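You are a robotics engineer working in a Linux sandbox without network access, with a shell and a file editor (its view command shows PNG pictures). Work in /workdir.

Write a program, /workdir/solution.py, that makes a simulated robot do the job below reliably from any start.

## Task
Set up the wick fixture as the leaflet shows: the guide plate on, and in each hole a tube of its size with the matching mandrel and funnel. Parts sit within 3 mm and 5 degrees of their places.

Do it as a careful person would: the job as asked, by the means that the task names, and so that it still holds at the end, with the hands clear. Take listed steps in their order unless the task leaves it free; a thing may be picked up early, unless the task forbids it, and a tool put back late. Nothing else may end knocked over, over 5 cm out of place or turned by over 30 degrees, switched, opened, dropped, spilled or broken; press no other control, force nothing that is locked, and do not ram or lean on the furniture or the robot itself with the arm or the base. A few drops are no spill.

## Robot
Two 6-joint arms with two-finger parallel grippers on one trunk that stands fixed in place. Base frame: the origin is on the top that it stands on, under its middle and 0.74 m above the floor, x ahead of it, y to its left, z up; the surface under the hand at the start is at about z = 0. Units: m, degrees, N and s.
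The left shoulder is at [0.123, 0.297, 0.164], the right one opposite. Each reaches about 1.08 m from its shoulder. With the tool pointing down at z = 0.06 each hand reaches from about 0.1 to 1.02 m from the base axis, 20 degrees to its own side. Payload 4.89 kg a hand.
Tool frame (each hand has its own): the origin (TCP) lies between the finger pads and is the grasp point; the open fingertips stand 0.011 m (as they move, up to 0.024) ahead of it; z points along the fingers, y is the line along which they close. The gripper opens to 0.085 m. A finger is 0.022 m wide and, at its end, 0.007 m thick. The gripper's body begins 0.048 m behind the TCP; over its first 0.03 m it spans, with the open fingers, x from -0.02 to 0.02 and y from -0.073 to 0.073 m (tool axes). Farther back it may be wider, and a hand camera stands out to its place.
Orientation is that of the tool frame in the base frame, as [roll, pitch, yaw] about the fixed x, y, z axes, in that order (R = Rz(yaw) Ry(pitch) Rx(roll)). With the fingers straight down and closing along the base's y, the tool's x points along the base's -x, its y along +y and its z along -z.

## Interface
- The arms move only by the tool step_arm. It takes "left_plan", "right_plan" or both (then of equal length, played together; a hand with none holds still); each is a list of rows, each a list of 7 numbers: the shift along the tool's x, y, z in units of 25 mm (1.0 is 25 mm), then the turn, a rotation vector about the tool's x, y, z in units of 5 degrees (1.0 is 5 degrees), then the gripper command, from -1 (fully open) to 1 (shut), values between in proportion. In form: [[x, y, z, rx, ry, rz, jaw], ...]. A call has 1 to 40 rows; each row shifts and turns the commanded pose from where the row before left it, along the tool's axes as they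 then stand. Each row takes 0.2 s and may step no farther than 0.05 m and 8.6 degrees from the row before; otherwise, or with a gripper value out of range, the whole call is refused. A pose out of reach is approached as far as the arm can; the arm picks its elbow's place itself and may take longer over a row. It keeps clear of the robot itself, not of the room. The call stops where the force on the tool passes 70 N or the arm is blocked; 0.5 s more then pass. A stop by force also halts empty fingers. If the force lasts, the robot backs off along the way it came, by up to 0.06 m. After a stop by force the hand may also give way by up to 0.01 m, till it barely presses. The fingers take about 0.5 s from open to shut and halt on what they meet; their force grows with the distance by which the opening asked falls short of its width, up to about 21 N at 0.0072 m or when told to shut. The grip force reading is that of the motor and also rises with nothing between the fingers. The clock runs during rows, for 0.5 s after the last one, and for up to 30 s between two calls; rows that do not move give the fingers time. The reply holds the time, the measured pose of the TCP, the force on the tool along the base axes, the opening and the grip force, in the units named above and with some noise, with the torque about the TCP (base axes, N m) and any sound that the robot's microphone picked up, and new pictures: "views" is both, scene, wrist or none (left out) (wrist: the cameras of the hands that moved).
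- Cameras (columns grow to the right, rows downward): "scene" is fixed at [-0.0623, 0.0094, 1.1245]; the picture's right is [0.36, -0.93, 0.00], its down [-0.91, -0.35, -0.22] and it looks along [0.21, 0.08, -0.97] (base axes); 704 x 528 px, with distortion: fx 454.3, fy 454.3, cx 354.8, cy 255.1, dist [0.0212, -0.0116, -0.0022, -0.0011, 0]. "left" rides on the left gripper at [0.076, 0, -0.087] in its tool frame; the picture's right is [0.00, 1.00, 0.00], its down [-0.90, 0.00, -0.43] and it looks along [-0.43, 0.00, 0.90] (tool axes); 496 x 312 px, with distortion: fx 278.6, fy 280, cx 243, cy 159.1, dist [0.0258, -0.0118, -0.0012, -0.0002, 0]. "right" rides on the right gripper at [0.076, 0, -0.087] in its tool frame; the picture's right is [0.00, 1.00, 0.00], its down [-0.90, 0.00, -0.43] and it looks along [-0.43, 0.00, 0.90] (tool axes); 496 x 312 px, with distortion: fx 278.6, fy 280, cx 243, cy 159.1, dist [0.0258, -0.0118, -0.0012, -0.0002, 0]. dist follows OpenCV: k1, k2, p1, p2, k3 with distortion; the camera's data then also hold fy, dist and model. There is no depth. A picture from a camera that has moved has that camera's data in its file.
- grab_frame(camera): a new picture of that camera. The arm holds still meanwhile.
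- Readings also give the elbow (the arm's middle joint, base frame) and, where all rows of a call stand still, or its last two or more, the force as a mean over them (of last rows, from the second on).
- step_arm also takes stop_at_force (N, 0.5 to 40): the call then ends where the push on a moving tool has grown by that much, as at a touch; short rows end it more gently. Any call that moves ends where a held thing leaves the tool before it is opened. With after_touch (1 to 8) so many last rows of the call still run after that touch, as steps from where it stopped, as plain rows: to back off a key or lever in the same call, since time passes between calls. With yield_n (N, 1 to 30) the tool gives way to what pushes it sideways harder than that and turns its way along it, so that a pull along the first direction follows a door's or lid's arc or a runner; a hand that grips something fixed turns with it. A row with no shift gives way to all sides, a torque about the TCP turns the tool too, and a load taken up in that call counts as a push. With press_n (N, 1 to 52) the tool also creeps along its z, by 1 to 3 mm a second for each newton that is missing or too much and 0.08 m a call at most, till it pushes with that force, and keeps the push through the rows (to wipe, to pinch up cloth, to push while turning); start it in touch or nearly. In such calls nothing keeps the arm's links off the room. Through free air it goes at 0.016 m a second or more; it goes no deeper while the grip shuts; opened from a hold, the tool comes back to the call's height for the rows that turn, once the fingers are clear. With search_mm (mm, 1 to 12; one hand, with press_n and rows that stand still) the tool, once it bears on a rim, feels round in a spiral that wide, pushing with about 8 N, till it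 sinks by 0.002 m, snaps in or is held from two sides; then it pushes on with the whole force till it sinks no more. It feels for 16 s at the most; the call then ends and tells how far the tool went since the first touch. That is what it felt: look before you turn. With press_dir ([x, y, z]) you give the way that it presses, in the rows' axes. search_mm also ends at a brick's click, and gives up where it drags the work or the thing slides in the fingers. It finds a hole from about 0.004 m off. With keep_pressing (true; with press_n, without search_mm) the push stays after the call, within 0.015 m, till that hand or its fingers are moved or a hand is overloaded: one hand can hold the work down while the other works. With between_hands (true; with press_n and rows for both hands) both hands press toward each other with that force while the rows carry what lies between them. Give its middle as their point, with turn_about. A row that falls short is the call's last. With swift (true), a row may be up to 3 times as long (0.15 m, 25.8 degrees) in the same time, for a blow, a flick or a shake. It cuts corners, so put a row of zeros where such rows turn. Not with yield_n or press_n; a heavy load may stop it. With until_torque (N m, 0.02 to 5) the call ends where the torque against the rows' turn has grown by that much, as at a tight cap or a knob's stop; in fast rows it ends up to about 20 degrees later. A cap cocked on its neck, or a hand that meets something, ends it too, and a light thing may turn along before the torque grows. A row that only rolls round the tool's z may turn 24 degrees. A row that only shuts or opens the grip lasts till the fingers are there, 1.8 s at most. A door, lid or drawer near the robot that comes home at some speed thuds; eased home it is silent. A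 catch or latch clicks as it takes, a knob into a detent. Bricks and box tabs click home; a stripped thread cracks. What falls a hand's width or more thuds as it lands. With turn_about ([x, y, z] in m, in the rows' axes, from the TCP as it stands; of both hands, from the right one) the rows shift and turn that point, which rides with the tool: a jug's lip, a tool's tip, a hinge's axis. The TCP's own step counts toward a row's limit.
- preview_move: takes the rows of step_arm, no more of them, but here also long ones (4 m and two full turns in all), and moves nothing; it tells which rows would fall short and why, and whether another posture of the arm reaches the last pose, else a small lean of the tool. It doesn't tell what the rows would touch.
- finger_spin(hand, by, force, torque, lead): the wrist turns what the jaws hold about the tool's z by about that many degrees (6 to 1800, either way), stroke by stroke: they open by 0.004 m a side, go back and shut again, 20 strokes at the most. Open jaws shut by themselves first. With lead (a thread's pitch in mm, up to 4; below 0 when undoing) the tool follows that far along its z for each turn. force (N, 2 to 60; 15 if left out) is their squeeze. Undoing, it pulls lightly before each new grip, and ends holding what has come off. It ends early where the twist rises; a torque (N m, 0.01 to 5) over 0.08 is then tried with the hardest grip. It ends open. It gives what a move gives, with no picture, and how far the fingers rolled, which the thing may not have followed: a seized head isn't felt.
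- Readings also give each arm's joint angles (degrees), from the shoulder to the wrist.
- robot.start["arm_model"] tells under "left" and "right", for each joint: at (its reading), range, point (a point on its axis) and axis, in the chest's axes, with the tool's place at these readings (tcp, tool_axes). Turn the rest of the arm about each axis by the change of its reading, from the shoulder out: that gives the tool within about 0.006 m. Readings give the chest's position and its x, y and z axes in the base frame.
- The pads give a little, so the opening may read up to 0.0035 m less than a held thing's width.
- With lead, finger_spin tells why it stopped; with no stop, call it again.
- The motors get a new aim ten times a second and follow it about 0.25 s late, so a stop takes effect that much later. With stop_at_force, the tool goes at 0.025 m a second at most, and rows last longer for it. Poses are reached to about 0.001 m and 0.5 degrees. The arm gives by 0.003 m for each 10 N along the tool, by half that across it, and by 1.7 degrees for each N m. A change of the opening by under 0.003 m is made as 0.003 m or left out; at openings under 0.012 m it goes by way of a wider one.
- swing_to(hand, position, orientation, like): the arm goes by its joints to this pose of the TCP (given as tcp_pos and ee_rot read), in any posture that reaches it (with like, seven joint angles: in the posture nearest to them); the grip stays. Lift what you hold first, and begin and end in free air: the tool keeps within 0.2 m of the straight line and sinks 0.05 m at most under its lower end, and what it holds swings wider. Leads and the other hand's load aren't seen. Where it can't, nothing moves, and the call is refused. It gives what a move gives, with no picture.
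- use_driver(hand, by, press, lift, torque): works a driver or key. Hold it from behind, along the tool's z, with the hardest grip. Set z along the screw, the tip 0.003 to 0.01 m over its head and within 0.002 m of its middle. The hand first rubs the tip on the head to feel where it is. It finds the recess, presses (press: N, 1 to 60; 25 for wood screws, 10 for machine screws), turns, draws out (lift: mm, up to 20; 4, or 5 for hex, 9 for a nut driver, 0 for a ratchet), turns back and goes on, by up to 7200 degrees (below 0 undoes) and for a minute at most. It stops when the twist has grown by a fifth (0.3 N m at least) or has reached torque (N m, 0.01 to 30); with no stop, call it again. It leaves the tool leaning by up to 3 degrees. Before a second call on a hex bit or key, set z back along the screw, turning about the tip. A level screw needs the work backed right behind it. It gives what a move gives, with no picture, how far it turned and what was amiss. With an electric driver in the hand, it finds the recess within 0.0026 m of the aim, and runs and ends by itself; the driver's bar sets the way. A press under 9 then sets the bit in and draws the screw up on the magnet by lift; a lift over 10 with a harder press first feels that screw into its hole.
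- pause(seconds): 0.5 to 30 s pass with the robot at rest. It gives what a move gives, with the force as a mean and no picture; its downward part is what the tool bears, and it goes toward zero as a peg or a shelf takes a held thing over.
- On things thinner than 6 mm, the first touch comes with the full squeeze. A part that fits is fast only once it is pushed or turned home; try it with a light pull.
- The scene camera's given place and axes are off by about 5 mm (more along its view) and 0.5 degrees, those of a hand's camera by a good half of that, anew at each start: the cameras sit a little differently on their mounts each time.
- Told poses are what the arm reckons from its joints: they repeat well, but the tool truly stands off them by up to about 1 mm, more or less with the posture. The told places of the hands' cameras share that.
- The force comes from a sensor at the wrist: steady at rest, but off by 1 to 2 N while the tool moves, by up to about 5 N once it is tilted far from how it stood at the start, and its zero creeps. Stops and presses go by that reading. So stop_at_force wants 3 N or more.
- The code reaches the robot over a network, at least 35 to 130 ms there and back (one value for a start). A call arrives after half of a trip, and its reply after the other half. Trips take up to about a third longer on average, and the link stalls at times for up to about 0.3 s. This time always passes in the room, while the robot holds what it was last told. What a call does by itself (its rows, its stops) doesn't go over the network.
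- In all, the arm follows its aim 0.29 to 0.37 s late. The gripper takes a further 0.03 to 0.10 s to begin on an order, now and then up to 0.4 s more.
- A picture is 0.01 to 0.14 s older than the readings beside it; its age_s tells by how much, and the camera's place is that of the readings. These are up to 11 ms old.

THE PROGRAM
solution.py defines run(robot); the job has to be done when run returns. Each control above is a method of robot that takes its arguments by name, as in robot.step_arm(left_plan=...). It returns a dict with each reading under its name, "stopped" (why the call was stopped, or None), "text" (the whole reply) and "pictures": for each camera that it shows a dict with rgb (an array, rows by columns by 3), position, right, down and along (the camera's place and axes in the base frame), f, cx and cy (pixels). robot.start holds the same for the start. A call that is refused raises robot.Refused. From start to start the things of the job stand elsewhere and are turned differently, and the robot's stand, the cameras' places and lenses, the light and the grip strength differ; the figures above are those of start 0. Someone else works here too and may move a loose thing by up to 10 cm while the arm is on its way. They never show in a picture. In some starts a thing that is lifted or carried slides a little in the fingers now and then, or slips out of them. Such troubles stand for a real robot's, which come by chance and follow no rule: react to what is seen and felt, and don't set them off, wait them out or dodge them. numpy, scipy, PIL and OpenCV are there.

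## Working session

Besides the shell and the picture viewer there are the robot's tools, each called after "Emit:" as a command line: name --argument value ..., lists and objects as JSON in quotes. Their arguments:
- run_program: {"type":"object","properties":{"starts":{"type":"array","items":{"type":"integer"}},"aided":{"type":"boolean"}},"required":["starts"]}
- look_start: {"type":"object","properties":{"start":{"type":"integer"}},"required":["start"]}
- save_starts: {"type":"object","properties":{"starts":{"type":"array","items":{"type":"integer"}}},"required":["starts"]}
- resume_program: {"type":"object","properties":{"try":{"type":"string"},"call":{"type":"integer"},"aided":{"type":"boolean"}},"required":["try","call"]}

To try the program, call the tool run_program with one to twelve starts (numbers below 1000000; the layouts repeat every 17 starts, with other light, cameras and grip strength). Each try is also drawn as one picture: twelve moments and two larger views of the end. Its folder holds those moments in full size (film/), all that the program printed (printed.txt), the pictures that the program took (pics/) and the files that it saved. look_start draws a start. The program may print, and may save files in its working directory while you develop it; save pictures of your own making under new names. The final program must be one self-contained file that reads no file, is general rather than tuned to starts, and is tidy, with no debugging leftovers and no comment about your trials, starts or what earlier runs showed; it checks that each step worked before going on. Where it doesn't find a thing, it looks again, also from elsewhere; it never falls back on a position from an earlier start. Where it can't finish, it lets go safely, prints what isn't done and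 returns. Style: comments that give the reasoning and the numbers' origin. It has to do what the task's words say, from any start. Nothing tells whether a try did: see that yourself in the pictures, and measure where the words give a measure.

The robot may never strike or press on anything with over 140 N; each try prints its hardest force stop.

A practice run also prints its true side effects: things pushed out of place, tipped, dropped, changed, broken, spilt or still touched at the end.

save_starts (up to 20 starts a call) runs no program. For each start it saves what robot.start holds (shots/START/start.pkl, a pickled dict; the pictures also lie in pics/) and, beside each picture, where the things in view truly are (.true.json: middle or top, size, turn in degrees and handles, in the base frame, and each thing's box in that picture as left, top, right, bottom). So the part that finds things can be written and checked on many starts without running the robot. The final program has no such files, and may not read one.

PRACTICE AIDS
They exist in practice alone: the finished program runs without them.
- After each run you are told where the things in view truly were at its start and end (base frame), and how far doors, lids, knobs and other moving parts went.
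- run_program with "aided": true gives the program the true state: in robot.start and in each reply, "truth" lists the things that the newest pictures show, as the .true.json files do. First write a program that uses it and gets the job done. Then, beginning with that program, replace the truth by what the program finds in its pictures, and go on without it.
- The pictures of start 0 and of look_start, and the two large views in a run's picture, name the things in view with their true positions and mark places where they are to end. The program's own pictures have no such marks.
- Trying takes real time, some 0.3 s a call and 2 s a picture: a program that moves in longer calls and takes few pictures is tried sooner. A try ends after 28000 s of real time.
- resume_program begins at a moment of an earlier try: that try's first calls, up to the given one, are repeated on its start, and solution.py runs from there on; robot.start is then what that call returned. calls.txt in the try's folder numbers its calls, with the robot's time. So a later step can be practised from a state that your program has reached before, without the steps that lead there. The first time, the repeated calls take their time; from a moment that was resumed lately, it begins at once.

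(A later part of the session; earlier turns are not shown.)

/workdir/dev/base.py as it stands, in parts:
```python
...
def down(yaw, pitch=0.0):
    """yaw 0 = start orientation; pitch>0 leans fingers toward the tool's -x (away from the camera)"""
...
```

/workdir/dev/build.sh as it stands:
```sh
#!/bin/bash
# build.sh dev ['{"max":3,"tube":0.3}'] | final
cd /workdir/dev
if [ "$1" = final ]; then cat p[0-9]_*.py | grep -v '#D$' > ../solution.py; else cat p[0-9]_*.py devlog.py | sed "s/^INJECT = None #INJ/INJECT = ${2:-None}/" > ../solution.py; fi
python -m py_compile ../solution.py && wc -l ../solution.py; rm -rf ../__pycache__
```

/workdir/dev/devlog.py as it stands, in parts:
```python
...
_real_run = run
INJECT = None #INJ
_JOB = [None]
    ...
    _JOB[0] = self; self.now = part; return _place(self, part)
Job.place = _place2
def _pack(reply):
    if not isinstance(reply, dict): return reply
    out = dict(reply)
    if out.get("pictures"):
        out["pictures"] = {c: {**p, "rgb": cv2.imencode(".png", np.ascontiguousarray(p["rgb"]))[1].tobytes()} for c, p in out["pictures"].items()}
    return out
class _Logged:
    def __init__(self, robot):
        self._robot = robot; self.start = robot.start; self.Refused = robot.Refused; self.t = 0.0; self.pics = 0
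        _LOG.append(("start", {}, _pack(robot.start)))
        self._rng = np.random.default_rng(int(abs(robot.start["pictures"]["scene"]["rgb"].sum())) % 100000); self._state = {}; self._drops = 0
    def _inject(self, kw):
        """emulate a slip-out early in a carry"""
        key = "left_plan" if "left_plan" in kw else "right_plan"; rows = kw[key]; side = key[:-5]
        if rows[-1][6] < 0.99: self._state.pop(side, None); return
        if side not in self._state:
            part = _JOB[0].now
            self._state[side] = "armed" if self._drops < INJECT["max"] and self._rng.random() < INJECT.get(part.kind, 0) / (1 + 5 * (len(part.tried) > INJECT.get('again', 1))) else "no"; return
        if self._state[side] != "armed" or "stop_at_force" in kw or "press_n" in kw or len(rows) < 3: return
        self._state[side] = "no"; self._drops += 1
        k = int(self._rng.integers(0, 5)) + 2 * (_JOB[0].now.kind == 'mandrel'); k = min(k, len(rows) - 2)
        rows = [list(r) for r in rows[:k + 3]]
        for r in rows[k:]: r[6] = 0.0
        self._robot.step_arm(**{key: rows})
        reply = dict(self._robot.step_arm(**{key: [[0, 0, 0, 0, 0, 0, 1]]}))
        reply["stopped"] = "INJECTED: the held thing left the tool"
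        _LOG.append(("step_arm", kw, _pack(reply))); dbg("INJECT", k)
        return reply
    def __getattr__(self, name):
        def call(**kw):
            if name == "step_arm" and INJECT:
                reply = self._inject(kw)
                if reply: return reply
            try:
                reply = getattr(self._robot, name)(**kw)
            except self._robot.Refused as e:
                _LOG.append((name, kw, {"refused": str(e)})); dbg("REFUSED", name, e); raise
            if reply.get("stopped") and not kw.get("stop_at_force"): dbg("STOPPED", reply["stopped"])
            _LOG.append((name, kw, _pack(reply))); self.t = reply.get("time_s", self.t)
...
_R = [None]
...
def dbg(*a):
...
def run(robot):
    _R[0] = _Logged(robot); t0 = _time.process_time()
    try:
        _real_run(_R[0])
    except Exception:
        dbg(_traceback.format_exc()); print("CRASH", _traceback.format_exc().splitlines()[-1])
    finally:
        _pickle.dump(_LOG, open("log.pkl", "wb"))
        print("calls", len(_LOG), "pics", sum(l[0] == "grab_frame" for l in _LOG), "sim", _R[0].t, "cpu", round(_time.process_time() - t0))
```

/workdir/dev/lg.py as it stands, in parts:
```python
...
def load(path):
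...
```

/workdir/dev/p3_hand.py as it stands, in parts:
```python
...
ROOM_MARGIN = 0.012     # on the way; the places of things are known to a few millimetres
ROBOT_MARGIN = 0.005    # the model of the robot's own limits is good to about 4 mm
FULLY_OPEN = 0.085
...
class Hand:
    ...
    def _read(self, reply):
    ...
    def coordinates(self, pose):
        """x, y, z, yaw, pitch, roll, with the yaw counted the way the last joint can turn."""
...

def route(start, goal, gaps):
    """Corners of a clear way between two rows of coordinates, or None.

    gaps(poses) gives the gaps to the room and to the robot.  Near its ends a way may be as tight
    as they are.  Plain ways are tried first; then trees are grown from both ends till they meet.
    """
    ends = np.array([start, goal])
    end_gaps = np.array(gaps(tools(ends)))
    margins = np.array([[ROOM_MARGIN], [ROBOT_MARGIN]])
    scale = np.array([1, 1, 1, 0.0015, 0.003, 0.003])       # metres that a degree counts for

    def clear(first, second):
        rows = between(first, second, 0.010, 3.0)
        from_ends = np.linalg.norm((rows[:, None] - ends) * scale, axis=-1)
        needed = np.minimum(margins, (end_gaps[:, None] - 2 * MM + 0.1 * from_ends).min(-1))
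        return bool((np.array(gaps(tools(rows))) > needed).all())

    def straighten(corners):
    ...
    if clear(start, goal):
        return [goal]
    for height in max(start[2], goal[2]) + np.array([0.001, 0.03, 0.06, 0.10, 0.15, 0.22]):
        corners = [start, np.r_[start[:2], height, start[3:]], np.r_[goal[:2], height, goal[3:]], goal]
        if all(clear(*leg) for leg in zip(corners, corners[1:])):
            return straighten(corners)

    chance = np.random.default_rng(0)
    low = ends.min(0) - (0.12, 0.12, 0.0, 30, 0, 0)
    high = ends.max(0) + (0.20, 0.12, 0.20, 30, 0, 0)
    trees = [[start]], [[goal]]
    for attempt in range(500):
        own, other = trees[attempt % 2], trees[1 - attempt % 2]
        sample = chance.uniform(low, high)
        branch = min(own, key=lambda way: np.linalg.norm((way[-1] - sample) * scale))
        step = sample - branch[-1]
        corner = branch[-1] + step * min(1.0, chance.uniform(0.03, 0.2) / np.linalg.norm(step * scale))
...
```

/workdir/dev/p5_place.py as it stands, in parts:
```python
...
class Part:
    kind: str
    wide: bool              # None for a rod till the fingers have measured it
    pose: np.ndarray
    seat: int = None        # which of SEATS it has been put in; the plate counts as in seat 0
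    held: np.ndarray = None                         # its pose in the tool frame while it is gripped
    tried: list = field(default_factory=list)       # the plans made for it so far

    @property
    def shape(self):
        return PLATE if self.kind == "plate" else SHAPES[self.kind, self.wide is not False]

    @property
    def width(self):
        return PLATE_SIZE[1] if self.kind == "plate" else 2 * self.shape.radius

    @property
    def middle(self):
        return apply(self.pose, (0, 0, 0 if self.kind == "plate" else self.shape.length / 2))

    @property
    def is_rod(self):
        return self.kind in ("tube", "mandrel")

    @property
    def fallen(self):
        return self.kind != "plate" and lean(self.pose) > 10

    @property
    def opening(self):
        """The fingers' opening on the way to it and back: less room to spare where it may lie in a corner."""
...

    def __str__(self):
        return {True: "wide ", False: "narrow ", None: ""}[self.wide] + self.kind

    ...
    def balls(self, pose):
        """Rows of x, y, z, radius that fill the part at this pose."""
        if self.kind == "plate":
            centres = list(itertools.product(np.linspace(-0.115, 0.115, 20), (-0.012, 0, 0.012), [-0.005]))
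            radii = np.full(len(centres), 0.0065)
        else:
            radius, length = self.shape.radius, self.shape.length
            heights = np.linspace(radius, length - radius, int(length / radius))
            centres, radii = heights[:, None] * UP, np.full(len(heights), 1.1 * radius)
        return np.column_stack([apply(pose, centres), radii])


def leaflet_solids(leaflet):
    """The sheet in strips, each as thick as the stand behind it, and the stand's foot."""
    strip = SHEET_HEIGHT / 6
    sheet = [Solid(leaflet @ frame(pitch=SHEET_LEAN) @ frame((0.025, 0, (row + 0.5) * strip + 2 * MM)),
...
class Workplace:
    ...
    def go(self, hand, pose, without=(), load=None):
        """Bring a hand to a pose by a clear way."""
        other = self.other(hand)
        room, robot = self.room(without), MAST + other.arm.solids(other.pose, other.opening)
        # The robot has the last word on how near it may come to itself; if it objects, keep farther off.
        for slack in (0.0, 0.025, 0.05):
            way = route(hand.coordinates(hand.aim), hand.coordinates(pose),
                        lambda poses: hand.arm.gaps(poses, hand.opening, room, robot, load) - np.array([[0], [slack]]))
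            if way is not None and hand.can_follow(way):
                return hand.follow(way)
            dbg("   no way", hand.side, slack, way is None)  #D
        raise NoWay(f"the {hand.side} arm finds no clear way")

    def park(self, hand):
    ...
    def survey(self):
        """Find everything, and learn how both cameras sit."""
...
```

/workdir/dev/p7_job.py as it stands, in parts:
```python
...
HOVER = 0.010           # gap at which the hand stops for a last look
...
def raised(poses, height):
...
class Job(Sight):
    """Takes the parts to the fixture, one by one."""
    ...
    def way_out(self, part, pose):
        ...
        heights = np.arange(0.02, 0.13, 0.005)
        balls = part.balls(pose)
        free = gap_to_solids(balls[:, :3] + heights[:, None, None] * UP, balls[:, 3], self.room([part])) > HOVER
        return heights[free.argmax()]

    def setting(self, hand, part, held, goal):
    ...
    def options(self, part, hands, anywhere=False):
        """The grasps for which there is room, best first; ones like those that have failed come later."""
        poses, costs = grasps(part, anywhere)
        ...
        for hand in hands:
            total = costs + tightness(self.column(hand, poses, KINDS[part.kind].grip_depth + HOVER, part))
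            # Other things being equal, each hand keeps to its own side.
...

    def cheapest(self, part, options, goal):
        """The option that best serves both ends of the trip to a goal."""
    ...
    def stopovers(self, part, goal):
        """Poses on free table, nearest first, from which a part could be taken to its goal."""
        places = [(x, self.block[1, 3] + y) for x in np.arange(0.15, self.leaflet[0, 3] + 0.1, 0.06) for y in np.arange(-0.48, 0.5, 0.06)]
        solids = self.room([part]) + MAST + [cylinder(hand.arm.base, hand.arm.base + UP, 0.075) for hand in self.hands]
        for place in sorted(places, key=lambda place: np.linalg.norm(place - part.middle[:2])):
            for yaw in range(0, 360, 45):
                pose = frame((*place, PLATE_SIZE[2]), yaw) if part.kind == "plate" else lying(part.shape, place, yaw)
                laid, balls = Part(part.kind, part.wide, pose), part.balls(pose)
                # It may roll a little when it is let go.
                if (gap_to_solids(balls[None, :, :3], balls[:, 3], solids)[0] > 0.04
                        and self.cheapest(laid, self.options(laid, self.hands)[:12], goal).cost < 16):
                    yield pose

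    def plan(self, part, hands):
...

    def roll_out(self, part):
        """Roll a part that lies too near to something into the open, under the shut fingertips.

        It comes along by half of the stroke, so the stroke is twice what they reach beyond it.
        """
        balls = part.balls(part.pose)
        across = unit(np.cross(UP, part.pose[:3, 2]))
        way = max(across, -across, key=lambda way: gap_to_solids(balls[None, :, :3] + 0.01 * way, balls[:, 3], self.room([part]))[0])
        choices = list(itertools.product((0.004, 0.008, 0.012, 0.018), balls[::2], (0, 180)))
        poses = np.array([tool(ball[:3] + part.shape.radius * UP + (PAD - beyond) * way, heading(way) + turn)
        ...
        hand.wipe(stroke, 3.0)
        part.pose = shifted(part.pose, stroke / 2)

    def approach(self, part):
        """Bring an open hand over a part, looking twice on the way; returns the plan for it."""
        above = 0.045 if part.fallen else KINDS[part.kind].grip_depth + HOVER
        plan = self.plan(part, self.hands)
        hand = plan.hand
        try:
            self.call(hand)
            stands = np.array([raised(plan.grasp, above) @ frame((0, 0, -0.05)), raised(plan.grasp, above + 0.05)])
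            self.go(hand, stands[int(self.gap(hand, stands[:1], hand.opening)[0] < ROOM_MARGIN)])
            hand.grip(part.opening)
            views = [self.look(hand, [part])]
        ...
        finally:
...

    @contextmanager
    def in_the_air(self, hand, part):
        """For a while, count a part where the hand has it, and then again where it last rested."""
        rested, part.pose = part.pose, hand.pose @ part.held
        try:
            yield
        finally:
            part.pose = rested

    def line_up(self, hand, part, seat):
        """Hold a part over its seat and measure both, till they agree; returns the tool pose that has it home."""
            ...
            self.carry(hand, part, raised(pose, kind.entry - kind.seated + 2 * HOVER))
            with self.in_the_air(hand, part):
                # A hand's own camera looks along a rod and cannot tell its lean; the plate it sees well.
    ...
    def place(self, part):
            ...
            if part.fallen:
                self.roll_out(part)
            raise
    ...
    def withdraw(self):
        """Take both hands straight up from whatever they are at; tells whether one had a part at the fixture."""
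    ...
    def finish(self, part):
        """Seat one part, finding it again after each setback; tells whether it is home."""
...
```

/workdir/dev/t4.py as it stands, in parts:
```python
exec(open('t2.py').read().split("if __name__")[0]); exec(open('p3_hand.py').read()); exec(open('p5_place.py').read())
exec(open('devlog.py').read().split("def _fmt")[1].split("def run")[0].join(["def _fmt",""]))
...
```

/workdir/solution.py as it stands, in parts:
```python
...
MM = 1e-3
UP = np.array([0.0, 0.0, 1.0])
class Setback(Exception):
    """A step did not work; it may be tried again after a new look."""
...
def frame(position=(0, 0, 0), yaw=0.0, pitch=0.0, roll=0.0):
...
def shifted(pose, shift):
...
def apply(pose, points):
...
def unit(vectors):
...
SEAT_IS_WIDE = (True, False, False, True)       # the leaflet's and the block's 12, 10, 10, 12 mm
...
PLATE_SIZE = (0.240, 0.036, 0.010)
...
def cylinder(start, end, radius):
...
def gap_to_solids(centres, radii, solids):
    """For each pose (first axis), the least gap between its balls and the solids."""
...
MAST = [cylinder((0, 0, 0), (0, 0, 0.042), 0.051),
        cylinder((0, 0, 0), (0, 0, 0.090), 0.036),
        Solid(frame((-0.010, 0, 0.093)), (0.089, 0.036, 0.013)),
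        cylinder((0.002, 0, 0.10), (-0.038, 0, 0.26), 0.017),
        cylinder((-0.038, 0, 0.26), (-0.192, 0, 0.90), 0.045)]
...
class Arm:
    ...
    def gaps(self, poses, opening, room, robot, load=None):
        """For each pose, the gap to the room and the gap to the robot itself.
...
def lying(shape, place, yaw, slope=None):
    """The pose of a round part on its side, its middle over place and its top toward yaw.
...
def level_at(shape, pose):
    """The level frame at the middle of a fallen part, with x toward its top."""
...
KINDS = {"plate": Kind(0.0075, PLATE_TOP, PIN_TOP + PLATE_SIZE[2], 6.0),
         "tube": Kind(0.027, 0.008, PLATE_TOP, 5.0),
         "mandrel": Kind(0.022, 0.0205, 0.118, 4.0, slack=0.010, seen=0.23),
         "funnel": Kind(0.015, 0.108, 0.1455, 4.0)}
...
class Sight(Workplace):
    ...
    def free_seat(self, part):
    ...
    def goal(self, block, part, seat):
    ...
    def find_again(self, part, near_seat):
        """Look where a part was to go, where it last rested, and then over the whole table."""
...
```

```bash
cd /workdir/dev; python - <<'E'
def sub(f,a,b,n=1):
    s=open(f).read(); assert s.count(a)>=1,(f,a); open(f,'w').write(s.replace(a,b) if n==0 else s.replace(a,b,n))
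f='p7_job.py'
sub(f,'''    def roll_out(self, part):
        """Roll a part that lies too near to something into the open, under the shut fingertips.

        It comes along by half of the stroke, so the stroke is twice what they reach beyond it.
        """
        balls = part.balls(part.pose)
        across = unit(np.cross(UP, part.pose[:3, 2]))
        way = max(across, -across, key=lambda way: gap_to_solids(balls[None, :, :3] + 0.01 * way, balls[:, 3], self.room([part]))[0])
        choices''','''    def way_to_open(self, part):
        """The direction, across or along a fallen part, in which it soonest comes to where a hand can take it."""
        rested, room = part.pose, self.room([part])
        level = level_at(part.shape, rested)
        ways = [level[:3, 1], -level[:3, 1], level[:3, 0], -level[:3, 0]]

        def gap(pose):
            balls = part.balls(pose)
            return gap_to_solids(balls[None, :, :3], balls[:, 3], room)[0]

        for distance in np.arange(0.01, 0.15, 0.01):
            ways = [way for way in ways if gap(shifted(rested, distance * way)) > min(gap(rested), 0) - MM]
            for way in ways:
                with part.supposed_at(shifted(rested, distance * way)):
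                    if self.options(part, self.hands, anywhere=True):
                        return way
        raise Setback(f"the {part} lies out of the hands' reach")

    def draw_aside(self, part):
        """Draw a part that lies too near to something toward the open, under the shut fingertips.

        If it rolls it comes along by half of the stroke, so the stroke is twice what they reach beyond it.
        """
        balls, way = part.balls(part.pose), self.way_to_open(part)
        choices''')
sub(f,'''        part.pose = shifted(part.pose, stroke / 2)
''','''        part.pose = shifted(part.pose, stroke * (1 + abs(way @ part.pose[:3, 2])) / 2)
''')
sub(f,'self.roll_out(part)','self.draw_aside(part)')
sub(f,'''    @contextmanager
    def in_the_air(self, hand, part):
        """For a while, count a part where the hand has it, and then again where it last rested."""
        rested, part.pose = part.pose, hand.pose @ part.held
        try:
            yield
        finally:
            part.pose = rested

''','')
sub(f,'with self.in_the_air(hand, part):','with part.supposed_at(hand.pose @ part.held):')
sub('p5_place.py','''    def __str__(self):''','''    @property
    def approach(self):
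        """From how far above its grasp the hand goes straight down."""
        return 0.045 if self.fallen else KINDS[self.kind].grip_depth + HOVER

    @contextmanager
    def supposed_at(self, pose):
        """For a while, count the part at a pose, and then again where it last rested."""
        rested, self.pose = self.pose, pose
        try:
            yield
        finally:
            self.pose = rested

    def __str__(self):''')
sub(f,'KINDS[part.kind].grip_depth + HOVER, part))','part.approach, part))')
sub(f,'''        above = 0.045 if part.fallen else KINDS[part.kind].grip_depth + HOVER
        plan = self.plan(part, self.hands)
        hand = plan.hand
''','''        plan = self.plan(part, self.hands)
        hand, above = plan.hand, part.approach
''')
sub(f,'''            stands = np.array([raised(plan.grasp, above) @ frame((0, 0, -0.05)), raised(plan.grasp, above + 0.05)])
            self.go(hand, stands[int(self.gap(hand, stands[:1], hand.opening)[0] < ROOM_MARGIN)])
''','''            over = raised(plan.grasp, above)
            stands = np.array([over @ frame((0, 0, -0.05)), raised(over, 0.05), over])
            self.go(hand, stands[np.minimum(self.gap(hand, stands, hand.opening), ROOM_MARGIN).argmax()])
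''')
sub(f,'''        places = [(x, self.block[1, 3] + y) for x in np.arange(0.15, self.leaflet[0, 3] + 0.1, 0.06) for y in np.arange(-0.48, 0.5, 0.06)]
        solids = self.room([part]) + MAST + [cylinder(hand.arm.base, hand.arm.base + UP, 0.075) for hand in self.hands]
        for place in sorted(places, key=lambda place: np.linalg.norm(place - part.middle[:2])):
            for yaw in range(0, 360, 45):
                pose = frame((*place, PLATE_SIZE[2]), yaw) if part.kind == "plate" else lying(part.shape, place, yaw)
                laid, balls = Part(part.kind, part.wide, pose), part.balls(pose)
                # It may roll a little when it is let go.
                if (gap_to_solids(balls[None, :, :3], balls[:, 3], solids)[0] > 0.04
                        and self.cheapest(laid, self.options(laid, self.hands)[:12], goal).cost < 16):
                    yield pose
''','''        places = itertools.product(np.arange(0.15, self.leaflet[0, 3] + 0.1, 0.06),
                                   self.block[1, 3] + np.arange(-0.48, 0.5, 0.06))
        # Close to its own base an arm has too little room to turn the hand.
        solids = self.room([part]) + MAST + [cylinder(hand.arm.base, hand.arm.base + UP, 0.21) for hand in self.hands]
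        for place in sorted(places, key=lambda place: np.linalg.norm(place - part.middle[:2])):
            for yaw in range(0, 360, 45):
                pose = frame((*place, PLATE_SIZE[2]), yaw) if part.kind == "plate" else lying(part.shape, place, yaw)
                # It may roll a little when it is let go.
                if part.gap(pose, solids) > 0.04:
                    with part.supposed_at(pose):
                        cost = self.cheapest(part, self.options(part, self.hands)[:12], goal).cost
                    if cost < 16:
                        yield pose
''')
sub(f,'''
        def gap(pose):
            balls = part.balls(pose)
            return gap_to_solids(balls[None, :, :3], balls[:, 3], room)[0]

        for distance in np.arange(0.01, 0.15, 0.01):
            ways = [way for way in ways if gap(shifted(rested, distance * way)) > min(gap(rested), 0) - MM]
''','''        least = min(part.gap(rested, room), 0) - MM
        for distance in np.arange(0.01, 0.15, 0.01):
            ways = [way for way in ways if part.gap(shifted(rested, distance * way), room) > least]
''')
sub('p5_place.py','''        return np.column_stack([apply(pose, centres), radii])
''','''        return np.column_stack([apply(pose, centres), radii])

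    def gap(self, pose, solids):
        balls = self.balls(pose)
        return gap_to_solids(balls[None, :, :3], balls[:, 3], solids)[0]
''')
sub(f,'''        balls = part.balls(pose)
        free = gap_to_solids(balls[:, :3] + heights[:, None, None] * UP, balls[:, 3], self.room([part])) > HOVER
        return heights[free.argmax()]
''','''        balls = part.balls(pose)
        free = gap_to_solids(balls[:, :3] + heights[:, None, None] * UP, balls[:, 3], self.room([part])) > HOVER
        return heights[free.argmax()]
''')
# cautious routes
f='p3_hand.py'
sub(f,'def route(start, goal, gaps):','def route(start, goal, gaps, caution):')
sub(f,'''    gaps(poses) gives the gaps to the room and to the robot.  Near its ends a way may be as tight
    as they are.  Plain ways are tried first; then trees are grown from both ends till they meet.
''','''    gaps(poses) gives the gaps to the room and to the robot.  Near its ends a way may be as tight
    as they are; with more caution (0 to 1) it gets away from the robot sooner and farther.
    Plain ways are tried first; then trees are grown from both ends till they meet.
''')
sub(f,'''    margins = np.array([[ROOM_MARGIN], [ROBOT_MARGIN]])
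''','''    margins = np.array([[ROOM_MARGIN], [ROBOT_MARGIN + 0.05 * caution]])
    widening = np.array([0.1, 0.1 + 0.4 * caution])[:, None, None]
''')
sub(f,'- 2 * MM + 0.1 * from_ends','- 2 * MM + widening * from_ends')
sub(f,'(0.12, 0.12, 0.0, 30, 0, 0)','(0.12, 0.12, 0.03, 30, 0, 0)')
sub('p5_place.py','''        for slack in (0.0, 0.025, 0.05):
            way = route(hand.coordinates(hand.aim), hand.coordinates(pose),
                        lambda poses: hand.arm.gaps(poses, hand.opening, room, robot, load) - np.array([[0], [slack]]))
''','''        for caution in (0.0, 0.25, 0.5, 1.0):
            way = route(hand.coordinates(hand.aim), hand.coordinates(pose),
                        lambda poses: hand.arm.gaps(poses, hand.opening, room, robot, load), caution)
''')
sub('p5_place.py','hand.side, slack, way','hand.side, caution, way')
# dev: arm the injector only for a held part; resume harness
sub('devlog.py','''            part = _JOB[0].now
''','''            part = _JOB[0].now
            if _JOB[0].wiping: return
''')
sub('devlog.py','''Job.place = _place2
''','''Job.place = _place2
Job.wiping = False
_aside = Job.draw_aside
def _aside2(self, part):
    self.wiping = True; return _aside(self, part)
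Job.draw_aside = _aside2
_grip = Job.grip
def _grip2(self, *a):
    self.wiping = False; return _grip(self, *a)
Job.grip = _grip2
RESUME = None #RES
def _resumed(robot):
    """RESUME = (run, kind in hand, widths of that kind already seated, its width, last pose or None)"""
    name, kind, done, wide, last = RESUME
    L = _pickle.load(open(f"/workdir/runs/{name}/log.pkl", "rb"))[:90]
    for _, _, r in L:
        for p in (r.get("pictures") or {}).values(): p["rgb"] = cv2.imdecode(np.frombuffer(p["rgb"], np.uint8), 1)
    class Replay:
        Refused = robot.Refused; start = L[0][2]; i = 0
        def __getattr__(s, name):
            def call(**kw):
                s.i += 1; assert L[s.i][0] == name; return L[s.i][2]
            return call
    job = Job(Replay()); job.survey()
    for h in job.hands:
        h.robot = robot; h._read(robot.start); h.aim = h.pose.copy(); h.asked_opening = FULLY_OPEN if h.opening > 0.083 else 0.0 if h.opening < 0.003 else h.opening
    for k in KINDS:
        P = [p for p in job.parts if p.kind == k]
        for p, w in zip(P, done if k == kind else [None] if k == "plate" else SEAT_IS_WIDE):
            p.wide = w; p.seat = job.free_seat(p); p.pose = job.goal(job.block, p, p.seat)
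        if k == kind: break
    part = P[len(done)]; part.wide = wide
    if last: part.pose = frame(np.array(last[0]) / 1000, *last[1])
    job.withdraw()
    try: job.find_again(part, False)
    except Setback as e: dbg("SETBACK", part, e)
    job.finish(part)
    for h in job.hands: job.park(h)
''')
sub('devlog.py','''        _real_run(_R[0])''','''        (_resumed if RESUME else _real_run)(_R[0])''')
sub('devlog.py','''int(abs(robot.start["pictures"]["scene"]["rgb"].sum())) % 100000''','''int(1e4 * abs(sum(robot.start["left_tcp_pos"])))''')
sub('build.sh','> ../solution.py; fi','| sed "s/^RESUME = None #RES/RESUME = ${3:-None}/" > ../solution.py; fi')
E
grep -n "HOVER =" p*.py; grep -E "gripped|check" ../runs/024_start34/debug.txt | cut -c1-60 | tail -8;  grep -E "check" ../runs/024_start36/debug.txt | cut -c1-40 | tail -8; ls ../runs/024_start35; ./build.sh dev None '("024_start35","funnel",[True,True],False,([215,-275,10],[135,80,0]))'; grep -E "check|plan" ../runs/024_start35/debug.txt | cut -c1-70 | tail -12
```

```text
p7_job.py:5:HOVER = 0.010           # gap at which the hand stops for a last look
[833 t1362] check narrow mandrel [-1.0,-1.1,11.9][-0.0,0.0,0
[864 t1422] check narrow mandrel [-1.0,-0.2,11.8][0.0,0.1,0.
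[898 t1481] gripped 0.0067 [0.8,-0.1,0.3] [0.2011,-0.1326,-0
[916 t1507] check narrow mandrel [0.0,2.2,1.0][-0.0,0.2,-0.2
[928 t1521] gripped 0.0088 [0.7,0.5,0.3] [0.0549,0.373,0.284
[945 t1545] check wide mandrel [0.2,2.1,0.6][-0.0,0.2,-0.1] 
[957 t1559] gripped 0.0088 [0.9,0.5,0.2] [0.4426,0.6534,-0.6
[974 t1584] check wide mandrel [0.9,1.1,-2.6][0.0,-0.1,-0.1]
[112 t140] check plate [-0.2,0.1,0.3][-0
[245 t392] check narrow tube [0.9,-0.9,1
[289 t473] check wide tube [-1.3,-0.6,0.
[317 t521] check wide tube [2.1,2.2,4.8]
[438 t766] check wide tube [0.9,-1.0,10.
[451 t790] check wide tube [1.1,-1.0,10.
[490 t850] check wide tube [-1.6,0.5,0.3
calls.txt
debug.txt
film
film.png
log.pkl
pics
printed.txt
solution.py
2030 ../solution.py
[633 t1032] plan wide funnel right 5.098 [0.5785,-0.2796,0.0405] [0.0,
[657 t1062] check wide funnel [0.1,0.3,0.6][-0.0,0.1,-0.0] 0.8026 T[wi
[657 t1062] plan wide funnel left 5.098 [0.253,0.044,0.0405] [0.0,-0.0
[664 t1075] plan wide funnel left 5.098 [0.2558,0.0429,0.0405] [0.0,-0
[688 t1106] check wide funnel [1.1,0.1,0.6][0.0,0.2,0.0] 0.7931 T[wide
[688 t1106] plan narrow funnel right 5.548 [0.319,-0.409,0.0405] [0.0,
[695 t1121] plan narrow funnel right 5.548 [0.3206,-0.4075,0.0405] [0.
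[720 t1153] check narrow funnel [-0.4,-0.0,0.6][-0.0,-0.3,0.0] 0.7857 
[720 t1153] plan narrow funnel right 7.348 [0.2018,-0.2634,0.0426] [30
[727 t1166] plan narrow funnel right 7.198 [0.2073,-0.2618,0.0426] [15
[786 t1248] plan narrow funnel right 14.04 [0.2249,-0.305,0.0235] [0.0
[790 t1257] plan narrow funnel right 14.04 [0.2248,-0.305,0.0235] [0.0
```

```bash
cd /workdir/dev; ./build.sh dev None '("024_start35","funnel",[True,True,False],False,([221,-280,10],[135,80,0]))'
```

```text
2030 ../solution.py
```

Emit:
resume_program --try "024_start35" --call 804 --aided true

```text
start 35: the program ran to its end; ended at 1393 s after 78 calls; force stops 0; side effects: none; picture: runs/025_start35/film.png
truly, at the start (base frame, m): guide plate middle [0.173, 0.247, 0.005], turned 133.0 degrees; wide copper tube middle [0.4, 0.272, 0.06], turned -90.0 degrees; thick mandrel middle [0.4, -0.243, 0.068], turned -90.0 degrees; wide funnel middle [0.256, 0.042, 0.016], turned 47.0 degrees; narrow copper tube middle [0.4, 0.317, 0.06], turned -90.0 degrees; thin mandrel middle [0.4, -0.334, 0.068], turned -90.0 degrees; narrow copper tube middle [0.4, 0.182, 0.06], turned -90.0 degrees; thin mandrel middle [0.401, -0.379, 0.068], turned -90.0 degrees; narrow funnel middle [0.321, -0.408, 0.016], turned 20.0 degrees; wide copper tube middle [0.4, 0.227, 0.06], turned -90.0 degrees; thick mandrel middle [0.4, -0.288, 0.068], turned -90.0 degrees; wide funnel middle [0.579, -0.28, 0.016], turned -96.0 degrees; wick leaflet middle [0.573, 0.029, 0.133], turned -86.0 degrees
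truly, at the end (base frame, m): guide plate middle [0.34, -0.03, 0.067], turned 90.0 degrees; wide copper tube middle [0.34, 0.038, 0.063], turned -135.0 degrees; thick mandrel middle [0.34, 0.039, 0.082], turned -101.0 degrees; wide funnel middle [0.34, 0.038, 0.124], turned 1.0 degrees; narrow copper tube middle [0.34, -0.007, 0.063], turned -152.0 degrees; thin mandrel middle [0.34, -0.007, 0.083], turned -60.0 degrees; narrow funnel middle [0.34, -0.007, 0.124], turned 162.0 degrees; narrow copper tube middle [0.34, -0.053, 0.063], turned -135.0 degrees; thin mandrel middle [0.34, -0.053, 0.083], turned -60.0 degrees; narrow funnel middle [0.34, -0.053, 0.124], turned -40.0 degrees; wide copper tube middle [0.34, -0.097, 0.063], turned -1.0 degrees; thick mandrel middle [0.34, -0.097, 0.082], turned -61.0 degrees; wide funnel middle [0.34, -0.097, 0.124], turned -148.0 degrees
calls 79 pics 21 sim 1393.4 cpu 13
```

```bash
cd /workdir/dev; cut -c1-200 ../runs/025_start35/debug.txt | tail -n +12; ./build.sh dev None '("024_start33","funnel",[True],True,([384,-129,10],[-75,80,0]))'; grep -E "examined|check" ../runs/024_start33/debug.txt | grep funnel | head -4 | cut -c1-120
```

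```text
[49 t1344] examined narrow funnel [241.0,-260.2,10.0][95.7,80.0,0.0] 80 0.7685 3 T[narrow [-0.6,1.5,0.8] tilt 77 yaw 2.0]
[49 t1344] plan narrow funnel right 10.71 [0.238,-0.2304,0.027] [-84.2914,-25.0,-0.0] None
[53 t1349]   located narrow funnel [240.8,-260.2,10.0][95.6,80.0,0.0] 0.8162 T[narrow [-0.8,1.5,0.8] tilt 77 yaw 2.0]
[53 t1349] plan narrow funnel right 10.72 [0.2378,-0.2305,0.027] [-84.4107,-25.0,0.0] None
[56 t1351]   located narrow funnel [240.9,-260.3,10.0][95.7,80.0,0.0] 0.8651 T[narrow [-0.7,1.3,0.8] tilt 77 yaw 2.0]
[56 t1351]   located narrow funnel [240.8,-260.3,10.0][95.6,80.0,0.0] 0.8359 T[narrow [-0.7,1.4,0.8] tilt 77 yaw 2.0]
[59 t1357] gripped 0.0264 [-2.1,0.0,-0.2] [0.0953,-0.0719,0.3421]
[60 t1357]   closed T[narrow [0.3,1.4,0.8] tilt 77 yaw 2.0]
[68 t1374]   in hand [-1.0,0.2,-0.3][-0.0,2.2,-0.0] 0.8415 0.8395 opening 0.0264 2 T[narrow [-0.0,0.7,0.9] tilt 3 yaw 162.0]
[68 t1374]   seat [340.3,-6.7,108.1][89.9,-0.0,-0.0] 0.9787 [0.2846,0.0934]
[68 t1374]   error [-2.2,0.3,-56.8][-0.0,2.0,-0.0]
[70 t1380]   feel 0 0.6097 [0.4993,0.2288] [-2.2,-0.2,0.5] 0.0264
[74 t1382] check narrow funnel [0.0,-0.2,0.4][0.0,0.2,0.1] 0.8017 T[narrow [0.3,0.3,0.6] tilt 0 yaw 162.0]
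2030 ../solution.py
[645 t925] check wide funnel [-0.1,-0.3,-0.1][-0.0,0.0,-0.0] 0.8002 T[wide [-1.1,-0.1,0.1] tilt 0 yaw 130.0]
[673 t968] examined wide funnel [348.5,-53.5,0.0][-1.2,0.0,0.0] 0.0003332 0.1235 3 T[wide [-22.5,93.5,4.0] tilt 80 yaw 4
[710 t1006] examined wide funnel [366.5,-132.2,10.0][-74.0,80.0,-0.0] 80 0.6197 3 T[wide [-0.1,-0.3,0.7] tilt 80 yaw 44.
[730 t1044] examined wide funnel [384.1,-128.8,9.9][-75.6,80.0,-0.0] 80 0.7157 3 T[wide [0.0,-0.0,0.7] tilt 80 yaw 15.0]
```

Emit:
resume_program --try "024_start33" --call 710 --aided true

```text
start 33: the program ran to its end; ended at 1190 s after 129 calls; force stops 0; side effects: none; picture: runs/026_start33/film.png
truly, at the start (base frame, m): guide plate middle [0.072, 0.177, 0.005], turned 168.0 degrees; wide copper tube middle [0.35, 0.322, 0.06], turned -90.0 degrees; thick mandrel middle [0.35, -0.193, 0.068], turned -90.0 degrees; wide funnel middle [0.363, -0.054, 0.016], turned -49.0 degrees; narrow copper tube middle [0.35, 0.367, 0.06], turned -90.0 degrees; thin mandrel middle [0.35, -0.284, 0.068], turned -90.0 degrees; narrow funnel middle [0.191, 0.065, 0.016], turned -173.0 degrees; narrow copper tube middle [0.35, 0.232, 0.06], turned -90.0 degrees; thin mandrel middle [0.351, -0.328, 0.068], turned -90.0 degrees; narrow funnel middle [0.281, -0.317, 0.016], turned -80.0 degrees; wide copper tube middle [0.35, 0.277, 0.06], turned -90.0 degrees; thick mandrel middle [0.35, -0.238, 0.068], turned -90.0 degrees; wide funnel middle [0.114, 0.008, 0.016], turned 85.0 degrees; wick leaflet middle [0.52, 0.084, 0.133], turned -94.0 degrees; starter kit leaflet middle [0.851, -0.5, 0.133], turned 90.0 degrees
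truly, at the end (base frame, m): guide plate middle [0.291, 0.02, 0.067], turned 90.0 degrees; wide copper tube middle [0.29, 0.088, 0.063], turned -15.0 degrees; thick mandrel middle [0.29, 0.088, 0.082], turned -75.0 degrees; wide funnel middle [0.29, 0.088, 0.124], turned -3.0 degrees; narrow copper tube middle [0.29, 0.043, 0.063], turned -63.0 degrees; thin mandrel middle [0.291, 0.043, 0.083], turned -75.0 degrees; narrow funnel middle [0.191, 0.065, 0.016], turned -173.0 degrees; narrow copper tube middle [0.29, -0.003, 0.063], turned -135.0 degrees; thin mandrel middle [0.29, -0.003, 0.083], turned 152.0 degrees; narrow funnel middle [0.281, -0.317, 0.016], turned -80.0 degrees; wide copper tube middle [0.29, -0.047, 0.063], turned -179.0 degrees; thick mandrel middle [0.291, -0.047, 0.083], turned -105.0 degrees; wide funnel middle [0.291, -0.047, 0.124], turned 130.0 degrees
wide funnel: no hand can take the wide funnel where it is
calls 130 pics 31 sim 1190.3 cpu 19
```

```bash
cd /workdir/dev; python rec.py 026; ./build.sh dev None '("024_start34","mandrel",[],False,None)'
```

```text
== 026_start33
18  <l no hand can take the wide funnel where it is> x X69 l80 s0.72 [-0,-0,0]t80 S X97 l80 s0.65 [0,-0,0]t80 P => 125 t0
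2030 ../solution.py
```

Emit:
resume_program --try "024_start34" --call 578 --aided true

```text
start 34: the program ran to its end; ended at 967 s after 43 calls; force stops 0; side effects: none; picture: runs/027_start34/film.png
truly, at the start (base frame, m): guide plate middle [0.229, 0.442, 0.005], turned 104.0 degrees; wide copper tube middle [0.4, 0.473, 0.06], turned -90.0 degrees; thick mandrel middle [0.4, -0.042, 0.068], turned -90.0 degrees; wide funnel middle [0.26, 0.162, 0.016], turned 50.0 degrees; narrow copper tube middle [0.4, 0.517, 0.06], turned -90.0 degrees; thin mandrel middle [0.4, -0.134, 0.068], turned -90.0 degrees; narrow funnel middle [0.247, 0.22, 0.016], turned 139.0 degrees; narrow copper tube middle [0.4, 0.382, 0.06], turned -90.0 degrees; thin mandrel middle [0.401, -0.178, 0.068], turned -90.0 degrees; wide copper tube middle [0.4, 0.428, 0.06], turned -90.0 degrees; thick mandrel middle [0.4, -0.087, 0.068], turned -90.0 degrees; wide funnel middle [0.326, -0.076, 0.016], turned 112.0 degrees; wick leaflet middle [0.567, 0.169, 0.133], turned -83.0 degrees
truly, at the end (base frame, m): guide plate middle [0.34, 0.17, 0.067], turned -90.0 degrees; wide copper tube middle [0.34, 0.238, 0.063], turned 71.0 degrees; thick mandrel middle [0.4, -0.042, 0.068], turned -90.0 degrees; wide funnel middle [0.26, 0.162, 0.016], turned 50.0 degrees; narrow copper tube middle [0.34, 0.193, 0.063], turned 45.0 degrees; thin mandrel middle [0.4, -0.134, 0.068], turned -90.0 degrees; narrow funnel middle [0.247, 0.22, 0.016], turned 139.0 degrees; narrow copper tube middle [0.34, 0.148, 0.063], turned -135.0 degrees; thin mandrel middle [0.34, 0.147, 0.083], turned -120.0 degrees; narrow funnel middle [0.091, -0.213, 0.016], turned 26.0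 degrees; wide copper tube middle [0.34, 0.103, 0.063], turned 0.0 degrees; thick mandrel middle [0.4, -0.087, 0.068], turned -90.0 degrees; wide funnel middle [0.326, -0.076, 0.016], turned 112.0 degrees; wick leaflet middle [0.568, 0.169, 0.133], turned -83.0 degrees
calls 44 pics 11 sim 966.5 cpu 13
```

```bash
cd /workdir/dev; ./build.sh dev None '("024_start36","tube",[False,True,True],False,None)'
```

```text
2030 ../solution.py
```

Emit:
resume_program --try "024_start36" --call 507 --aided true

```text
start 36: the program ran to its end; ended at 950 s after 46 calls; force stops 0; side effects: none; picture: runs/028_start36/film.png
truly, at the start (base frame, m): guide plate middle [0.084, 0.185, 0.005], turned 77.0 degrees; wide copper tube middle [0.3, 0.322, 0.06], turned -90.0 degrees; thick mandrel middle [0.3, -0.193, 0.068], turned -90.0 degrees; narrow copper tube middle [0.3, 0.367, 0.06], turned -90.0 degrees; thin mandrel middle [0.3, -0.284, 0.068], turned -90.0 degrees; narrow funnel middle [0.07, -0.048, 0.016], turned 49.0 degrees; narrow copper tube middle [0.3, 0.232, 0.06], turned -90.0 degrees; thin mandrel middle [0.301, -0.328, 0.068], turned -90.0 degrees; narrow funnel middle [0.441, -0.255, 0.016], turned 2.0 degrees; wide copper tube middle [0.3, 0.277, 0.06], turned -90.0 degrees; thick mandrel middle [0.3, -0.238, 0.068], turned -90.0 degrees; wide funnel middle [0.362, 0.09, 0.016], turned -138.0 degrees; wick leaflet middle [0.494, 0.02, 0.133], turned -90.0 degrees; starter kit leaflet middle [0.801, -0.5, 0.133], turned 90.0 degrees
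truly, at the end (base frame, m): guide plate middle [0.24, 0.019, 0.067], turned -90.0 degrees; wide copper tube middle [0.24, 0.087, 0.063], turned 40.0 degrees; thick mandrel middle [0.3, -0.193, 0.068], turned -90.0 degrees; wide funnel middle [0.196, -0.355, 0.016], turned 39.0 degrees; narrow copper tube middle [0.241, 0.042, 0.063], turned -134.0 degrees; thin mandrel middle [0.3, -0.284, 0.068], turned -90.0 degrees; narrow funnel middle [0.07, -0.048, 0.016], turned 49.0 degrees; narrow copper tube middle [0.24, -0.003, 0.063], turned -75.0 degrees; thin mandrel middle [0.301, -0.328, 0.068], turned -90.0 degrees; narrow funnel middle [0.441, -0.255, 0.016], turned 2.0 degrees; wide copper tube middle [0.24, -0.048, 0.063], turned 180.0 degrees; thick mandrel middle [0.3, -0.238, 0.068], turned -90.0 degrees; wide funnel middle [0.369, 0.081, 0.016], turned -166.0 degrees
calls 47 pics 11 sim 949.5 cpu 11
```

```bash
cd /workdir/dev; grep -hE "examined|SETBACK|plan|check|fallen|roll" ../runs/027*/debug.txt ../runs/028*/debug.txt | cut -c1-190
```

```text
[11 t921] examined narrow mandrel [400.0,-178.5,5.0][90.0,-0.0,0.0] 0 0.6336 3 T[thin [-1.0,-0.5,-0.5] tilt 2 yaw -90.0]
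[11 t921] plan narrow mandrel right 5.112 [0.4,-0.1785,0.132] [-15.0,0.0,0.0] None
[15 t924] plan narrow mandrel right 5.261 [0.4009,-0.1776,0.132] [30.0,-0.0,0.0] None
[39 t958] check narrow mandrel [0.0,1.1,0.5][0.0,-0.1,-0.1] 0.3517 T[thin [-0.5,0.2,0.5] tilt 0 yaw -120.0]
[11 t889] examined narrow tube [299.1,368.6,5.0][90.0,-0.0,0.0] 0 0.7665 3 T[narrow [-0.9,0.6,0.0] tilt 0 yaw -90.0]
[11 t889] plan narrow tube left 5.098 [0.2991,0.3686,0.112] [0.0,-0.0,0.0] None
[15 t895] plan narrow tube left 5.088 [0.3006,0.3684,0.112] [0.0,-0.0,0.0] None
[41 t936] check narrow tube [-1.8,-1.2,0.4][0.0,-0.1,0.0] 0.8273 T[narrow [0.8,-0.5,0.5] tilt 2 yaw -134.0]
```

```bash
cd /workdir/dev; for p in "34 578" "35 804" "36 507"; do set -- $p; python - <<E
import re
n=sum(1 for l in open('/workdir/runs/024_start$1/debug.txt') if re.match(r'\[(\d+) t\d+\] INJECT',l) and int(re.match(r'\[(\d+)',l)[1])<=$2); print($1,$2+n)
E
done; sed -i 's/_LOG.append(("step_arm", kw, _pack(reply))); dbg("INJECT", k)/_LOG.append(("preview_move", {}, {"text": ""})); _LOG.append(("step_arm", kw, _pack(reply))); dbg("INJECT", k)/' devlog.py; ./build.sh dev None '("024_start34","mandrel",[],False,None)'
```

```text
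34 585
35 808
36 511
2030 ../solution.py
```

Emit:
resume_program --try "024_start34" --call 585 --aided true

```text
start 34: the program ran to its end; ended at 3096 s after 1150 calls; force stops 0; side effects: none; picture: runs/029_start34/film.png
truly, at the start (base frame, m): guide plate middle [0.229, 0.442, 0.005], turned 104.0 degrees; wide copper tube middle [0.4, 0.473, 0.06], turned -90.0 degrees; thick mandrel middle [0.4, -0.042, 0.068], turned -90.0 degrees; wide funnel middle [0.26, 0.162, 0.016], turned 50.0 degrees; narrow copper tube middle [0.4, 0.517, 0.06], turned -90.0 degrees; thin mandrel middle [0.4, -0.134, 0.068], turned -90.0 degrees; narrow funnel middle [0.247, 0.22, 0.016], turned 139.0 degrees; narrow copper tube middle [0.4, 0.382, 0.06], turned -90.0 degrees; thin mandrel middle [0.401, -0.178, 0.068], turned -90.0 degrees; wide copper tube middle [0.4, 0.428, 0.06], turned -90.0 degrees; thick mandrel middle [0.4, -0.087, 0.068], turned -90.0 degrees; wide funnel middle [0.326, -0.076, 0.016], turned 112.0 degrees; wick leaflet middle [0.567, 0.169, 0.133], turned -83.0 degrees
truly, at the end (base frame, m): guide plate middle [0.34, 0.17, 0.067], turned -90.0 degrees; wide copper tube middle [0.34, 0.238, 0.063], turned 71.0 degrees; thick mandrel middle [0.402, -0.043, 0.068], turned -90.0 degrees; wide funnel middle [0.26, 0.162, 0.016], turned 50.0 degrees; narrow copper tube middle [0.34, 0.193, 0.063], turned 45.0 degrees; thin mandrel middle [0.402, -0.133, 0.068], turned -90.0 degrees; narrow funnel middle [0.247, 0.22, 0.016], turned 139.0 degrees; narrow copper tube middle [0.34, 0.148, 0.063], turned -135.0 degrees; thin mandrel middle [0.353, -0.097, 0.004], turned 180.0 degrees; narrow funnel middle [0.091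, -0.213, 0.016], turned 26.0 degrees; wide copper tube middle [0.34, 0.103, 0.063], turned 0.0 degrees; thick mandrel middle [0.402, -0.086, 0.068], turned -90.0 degrees; wide funnel middle [0.326, -0.076, 0.016], turned 112.0 degrees; wick leaflet middle [0.568, 0.169, 0.133], turned -83.0 degrees
narrow mandrel: no hand can take the narrow mandrel where it is
narrow mandrel: no hand can take the narrow mandrel where it is
narrow mandrel: no hand can take the narrow mandrel where it is
narrow mandrel: no hand can take the narrow mandrel where it is
narrow mandrel: the narrow mandrel is not to be found
narrow mandrel: the narrow mandrel is not to be found
narrow mandrel: the narrow mandrel is not to be found
narrow mandrel: the narrow mandrel is not to be found
narrow mandrel: no hand can take the narrow mandrel where it is
narrow mandrel: the narrow mandrel is not to be found
calls 1151 pics 327 sim 3096.1 cpu 358
```

```bash
cd /workdir/dev; ./build.sh dev None '("024_start36","tube",[False,True,True],False,None)'
```

```text
2030 ../solution.py
```

Emit:
resume_program --try "024_start36" --call 511 --aided true

```text
start 36: the program ran to its end; ended at 1401 s after 290 calls; force stops 0; side effects: none; picture: runs/030_start36/film.png
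truly, at the start (base frame, m): guide plate middle [0.084, 0.185, 0.005], turned 77.0 degrees; wide copper tube middle [0.3, 0.322, 0.06], turned -90.0 degrees; thick mandrel middle [0.3, -0.193, 0.068], turned -90.0 degrees; narrow copper tube middle [0.3, 0.367, 0.06], turned -90.0 degrees; thin mandrel middle [0.3, -0.284, 0.068], turned -90.0 degrees; narrow funnel middle [0.07, -0.048, 0.016], turned 49.0 degrees; narrow copper tube middle [0.3, 0.232, 0.06], turned -90.0 degrees; thin mandrel middle [0.301, -0.328, 0.068], turned -90.0 degrees; narrow funnel middle [0.441, -0.255, 0.016], turned 2.0 degrees; wide copper tube middle [0.3, 0.277, 0.06], turned -90.0 degrees; thick mandrel middle [0.3, -0.238, 0.068], turned -90.0 degrees; wide funnel middle [0.362, 0.09, 0.016], turned -138.0 degrees; wick leaflet middle [0.494, 0.02, 0.133], turned -90.0 degrees; starter kit leaflet middle [0.801, -0.5, 0.133], turned 90.0 degrees
truly, at the end (base frame, m): guide plate middle [0.24, 0.019, 0.067], turned -90.0 degrees; wide copper tube middle [0.24, 0.087, 0.063], turned 40.0 degrees; thick mandrel middle [0.3, -0.193, 0.068], turned -90.0 degrees; narrow copper tube middle [0.24, 0.042, 0.063], turned 29.0 degrees; thin mandrel middle [0.3, -0.284, 0.068], turned -90.0 degrees; narrow funnel middle [0.07, -0.048, 0.016], turned 49.0 degrees; narrow copper tube middle [0.24, -0.003, 0.063], turned -75.0 degrees; thin mandrel middle [0.301, -0.328, 0.068], turned -90.0 degrees; narrow funnel middle [0.441, -0.255, 0.016], turned 2.0 degrees; wide copper tube middle [0.24, -0.048, 0.063], turned 180.0 degrees; thick mandrel middle [0.3, -0.238, 0.068], turned -90.0 degrees; wide funnel middle [0.369, 0.081, 0.016], turned -166.0 degrees
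narrow tube: no hand can take the narrow tube where it is
narrow tube: no hand can take the narrow tube where it is
narrow tube: the narrow tube has slipped out
narrow tube: the fingers did not get to the narrow tube
calls 291 pics 73 sim 1400.7 cpu 82
```

```bash
cd /workdir/dev; ./build.sh dev None '("024_start35","funnel",[True,True,False],False,([221,-280,10],[135,80,0]))'
```

```text
2030 ../solution.py
```

Emit:
resume_program --try "024_start35" --call 808 --aided true

```text
start 35: the program ran to its end; ended at 1359 s after 45 calls; force stops 0; side effects: none; picture: runs/031_start35/film.png
truly, at the start (base frame, m): guide plate middle [0.173, 0.247, 0.005], turned 133.0 degrees; wide copper tube middle [0.4, 0.272, 0.06], turned -90.0 degrees; thick mandrel middle [0.4, -0.243, 0.068], turned -90.0 degrees; wide funnel middle [0.256, 0.042, 0.016], turned 47.0 degrees; narrow copper tube middle [0.4, 0.317, 0.06], turned -90.0 degrees; thin mandrel middle [0.4, -0.334, 0.068], turned -90.0 degrees; narrow copper tube middle [0.4, 0.182, 0.06], turned -90.0 degrees; thin mandrel middle [0.401, -0.379, 0.068], turned -90.0 degrees; narrow funnel middle [0.321, -0.408, 0.016], turned 20.0 degrees; wide copper tube middle [0.4, 0.227, 0.06], turned -90.0 degrees; thick mandrel middle [0.4, -0.288, 0.068], turned -90.0 degrees; wide funnel middle [0.579, -0.28, 0.016], turned -96.0 degrees; wick leaflet middle [0.573, 0.029, 0.133], turned -86.0 degrees
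truly, at the end (base frame, m): guide plate middle [0.34, -0.03, 0.067], turned 90.0 degrees; wide copper tube middle [0.34, 0.038, 0.063], turned -135.0 degrees; thick mandrel middle [0.34, 0.039, 0.082], turned -101.0 degrees; wide funnel middle [0.34, 0.038, 0.124], turned 1.0 degrees; narrow copper tube middle [0.34, -0.007, 0.063], turned -152.0 degrees; thin mandrel middle [0.34, -0.008, 0.083], turned -60.0 degrees; narrow funnel middle [0.34, -0.008, 0.124], turned 144.0 degrees; narrow copper tube middle [0.34, -0.053, 0.063], turned -135.0 degrees; thin mandrel middle [0.34, -0.053, 0.083], turned -60.0 degrees; narrow funnel middle [0.34, -0.053, 0.124], turned -40.0 degrees; wide copper tube middle [0.34, -0.097, 0.063], turned -1.0 degrees; thick mandrel middle [0.34, -0.097, 0.082], turned -61.0 degrees; wide funnel middle [0.34, -0.097, 0.124], turned -148.0 degrees
calls 46 pics 11 sim 1359.4 cpu 12
```

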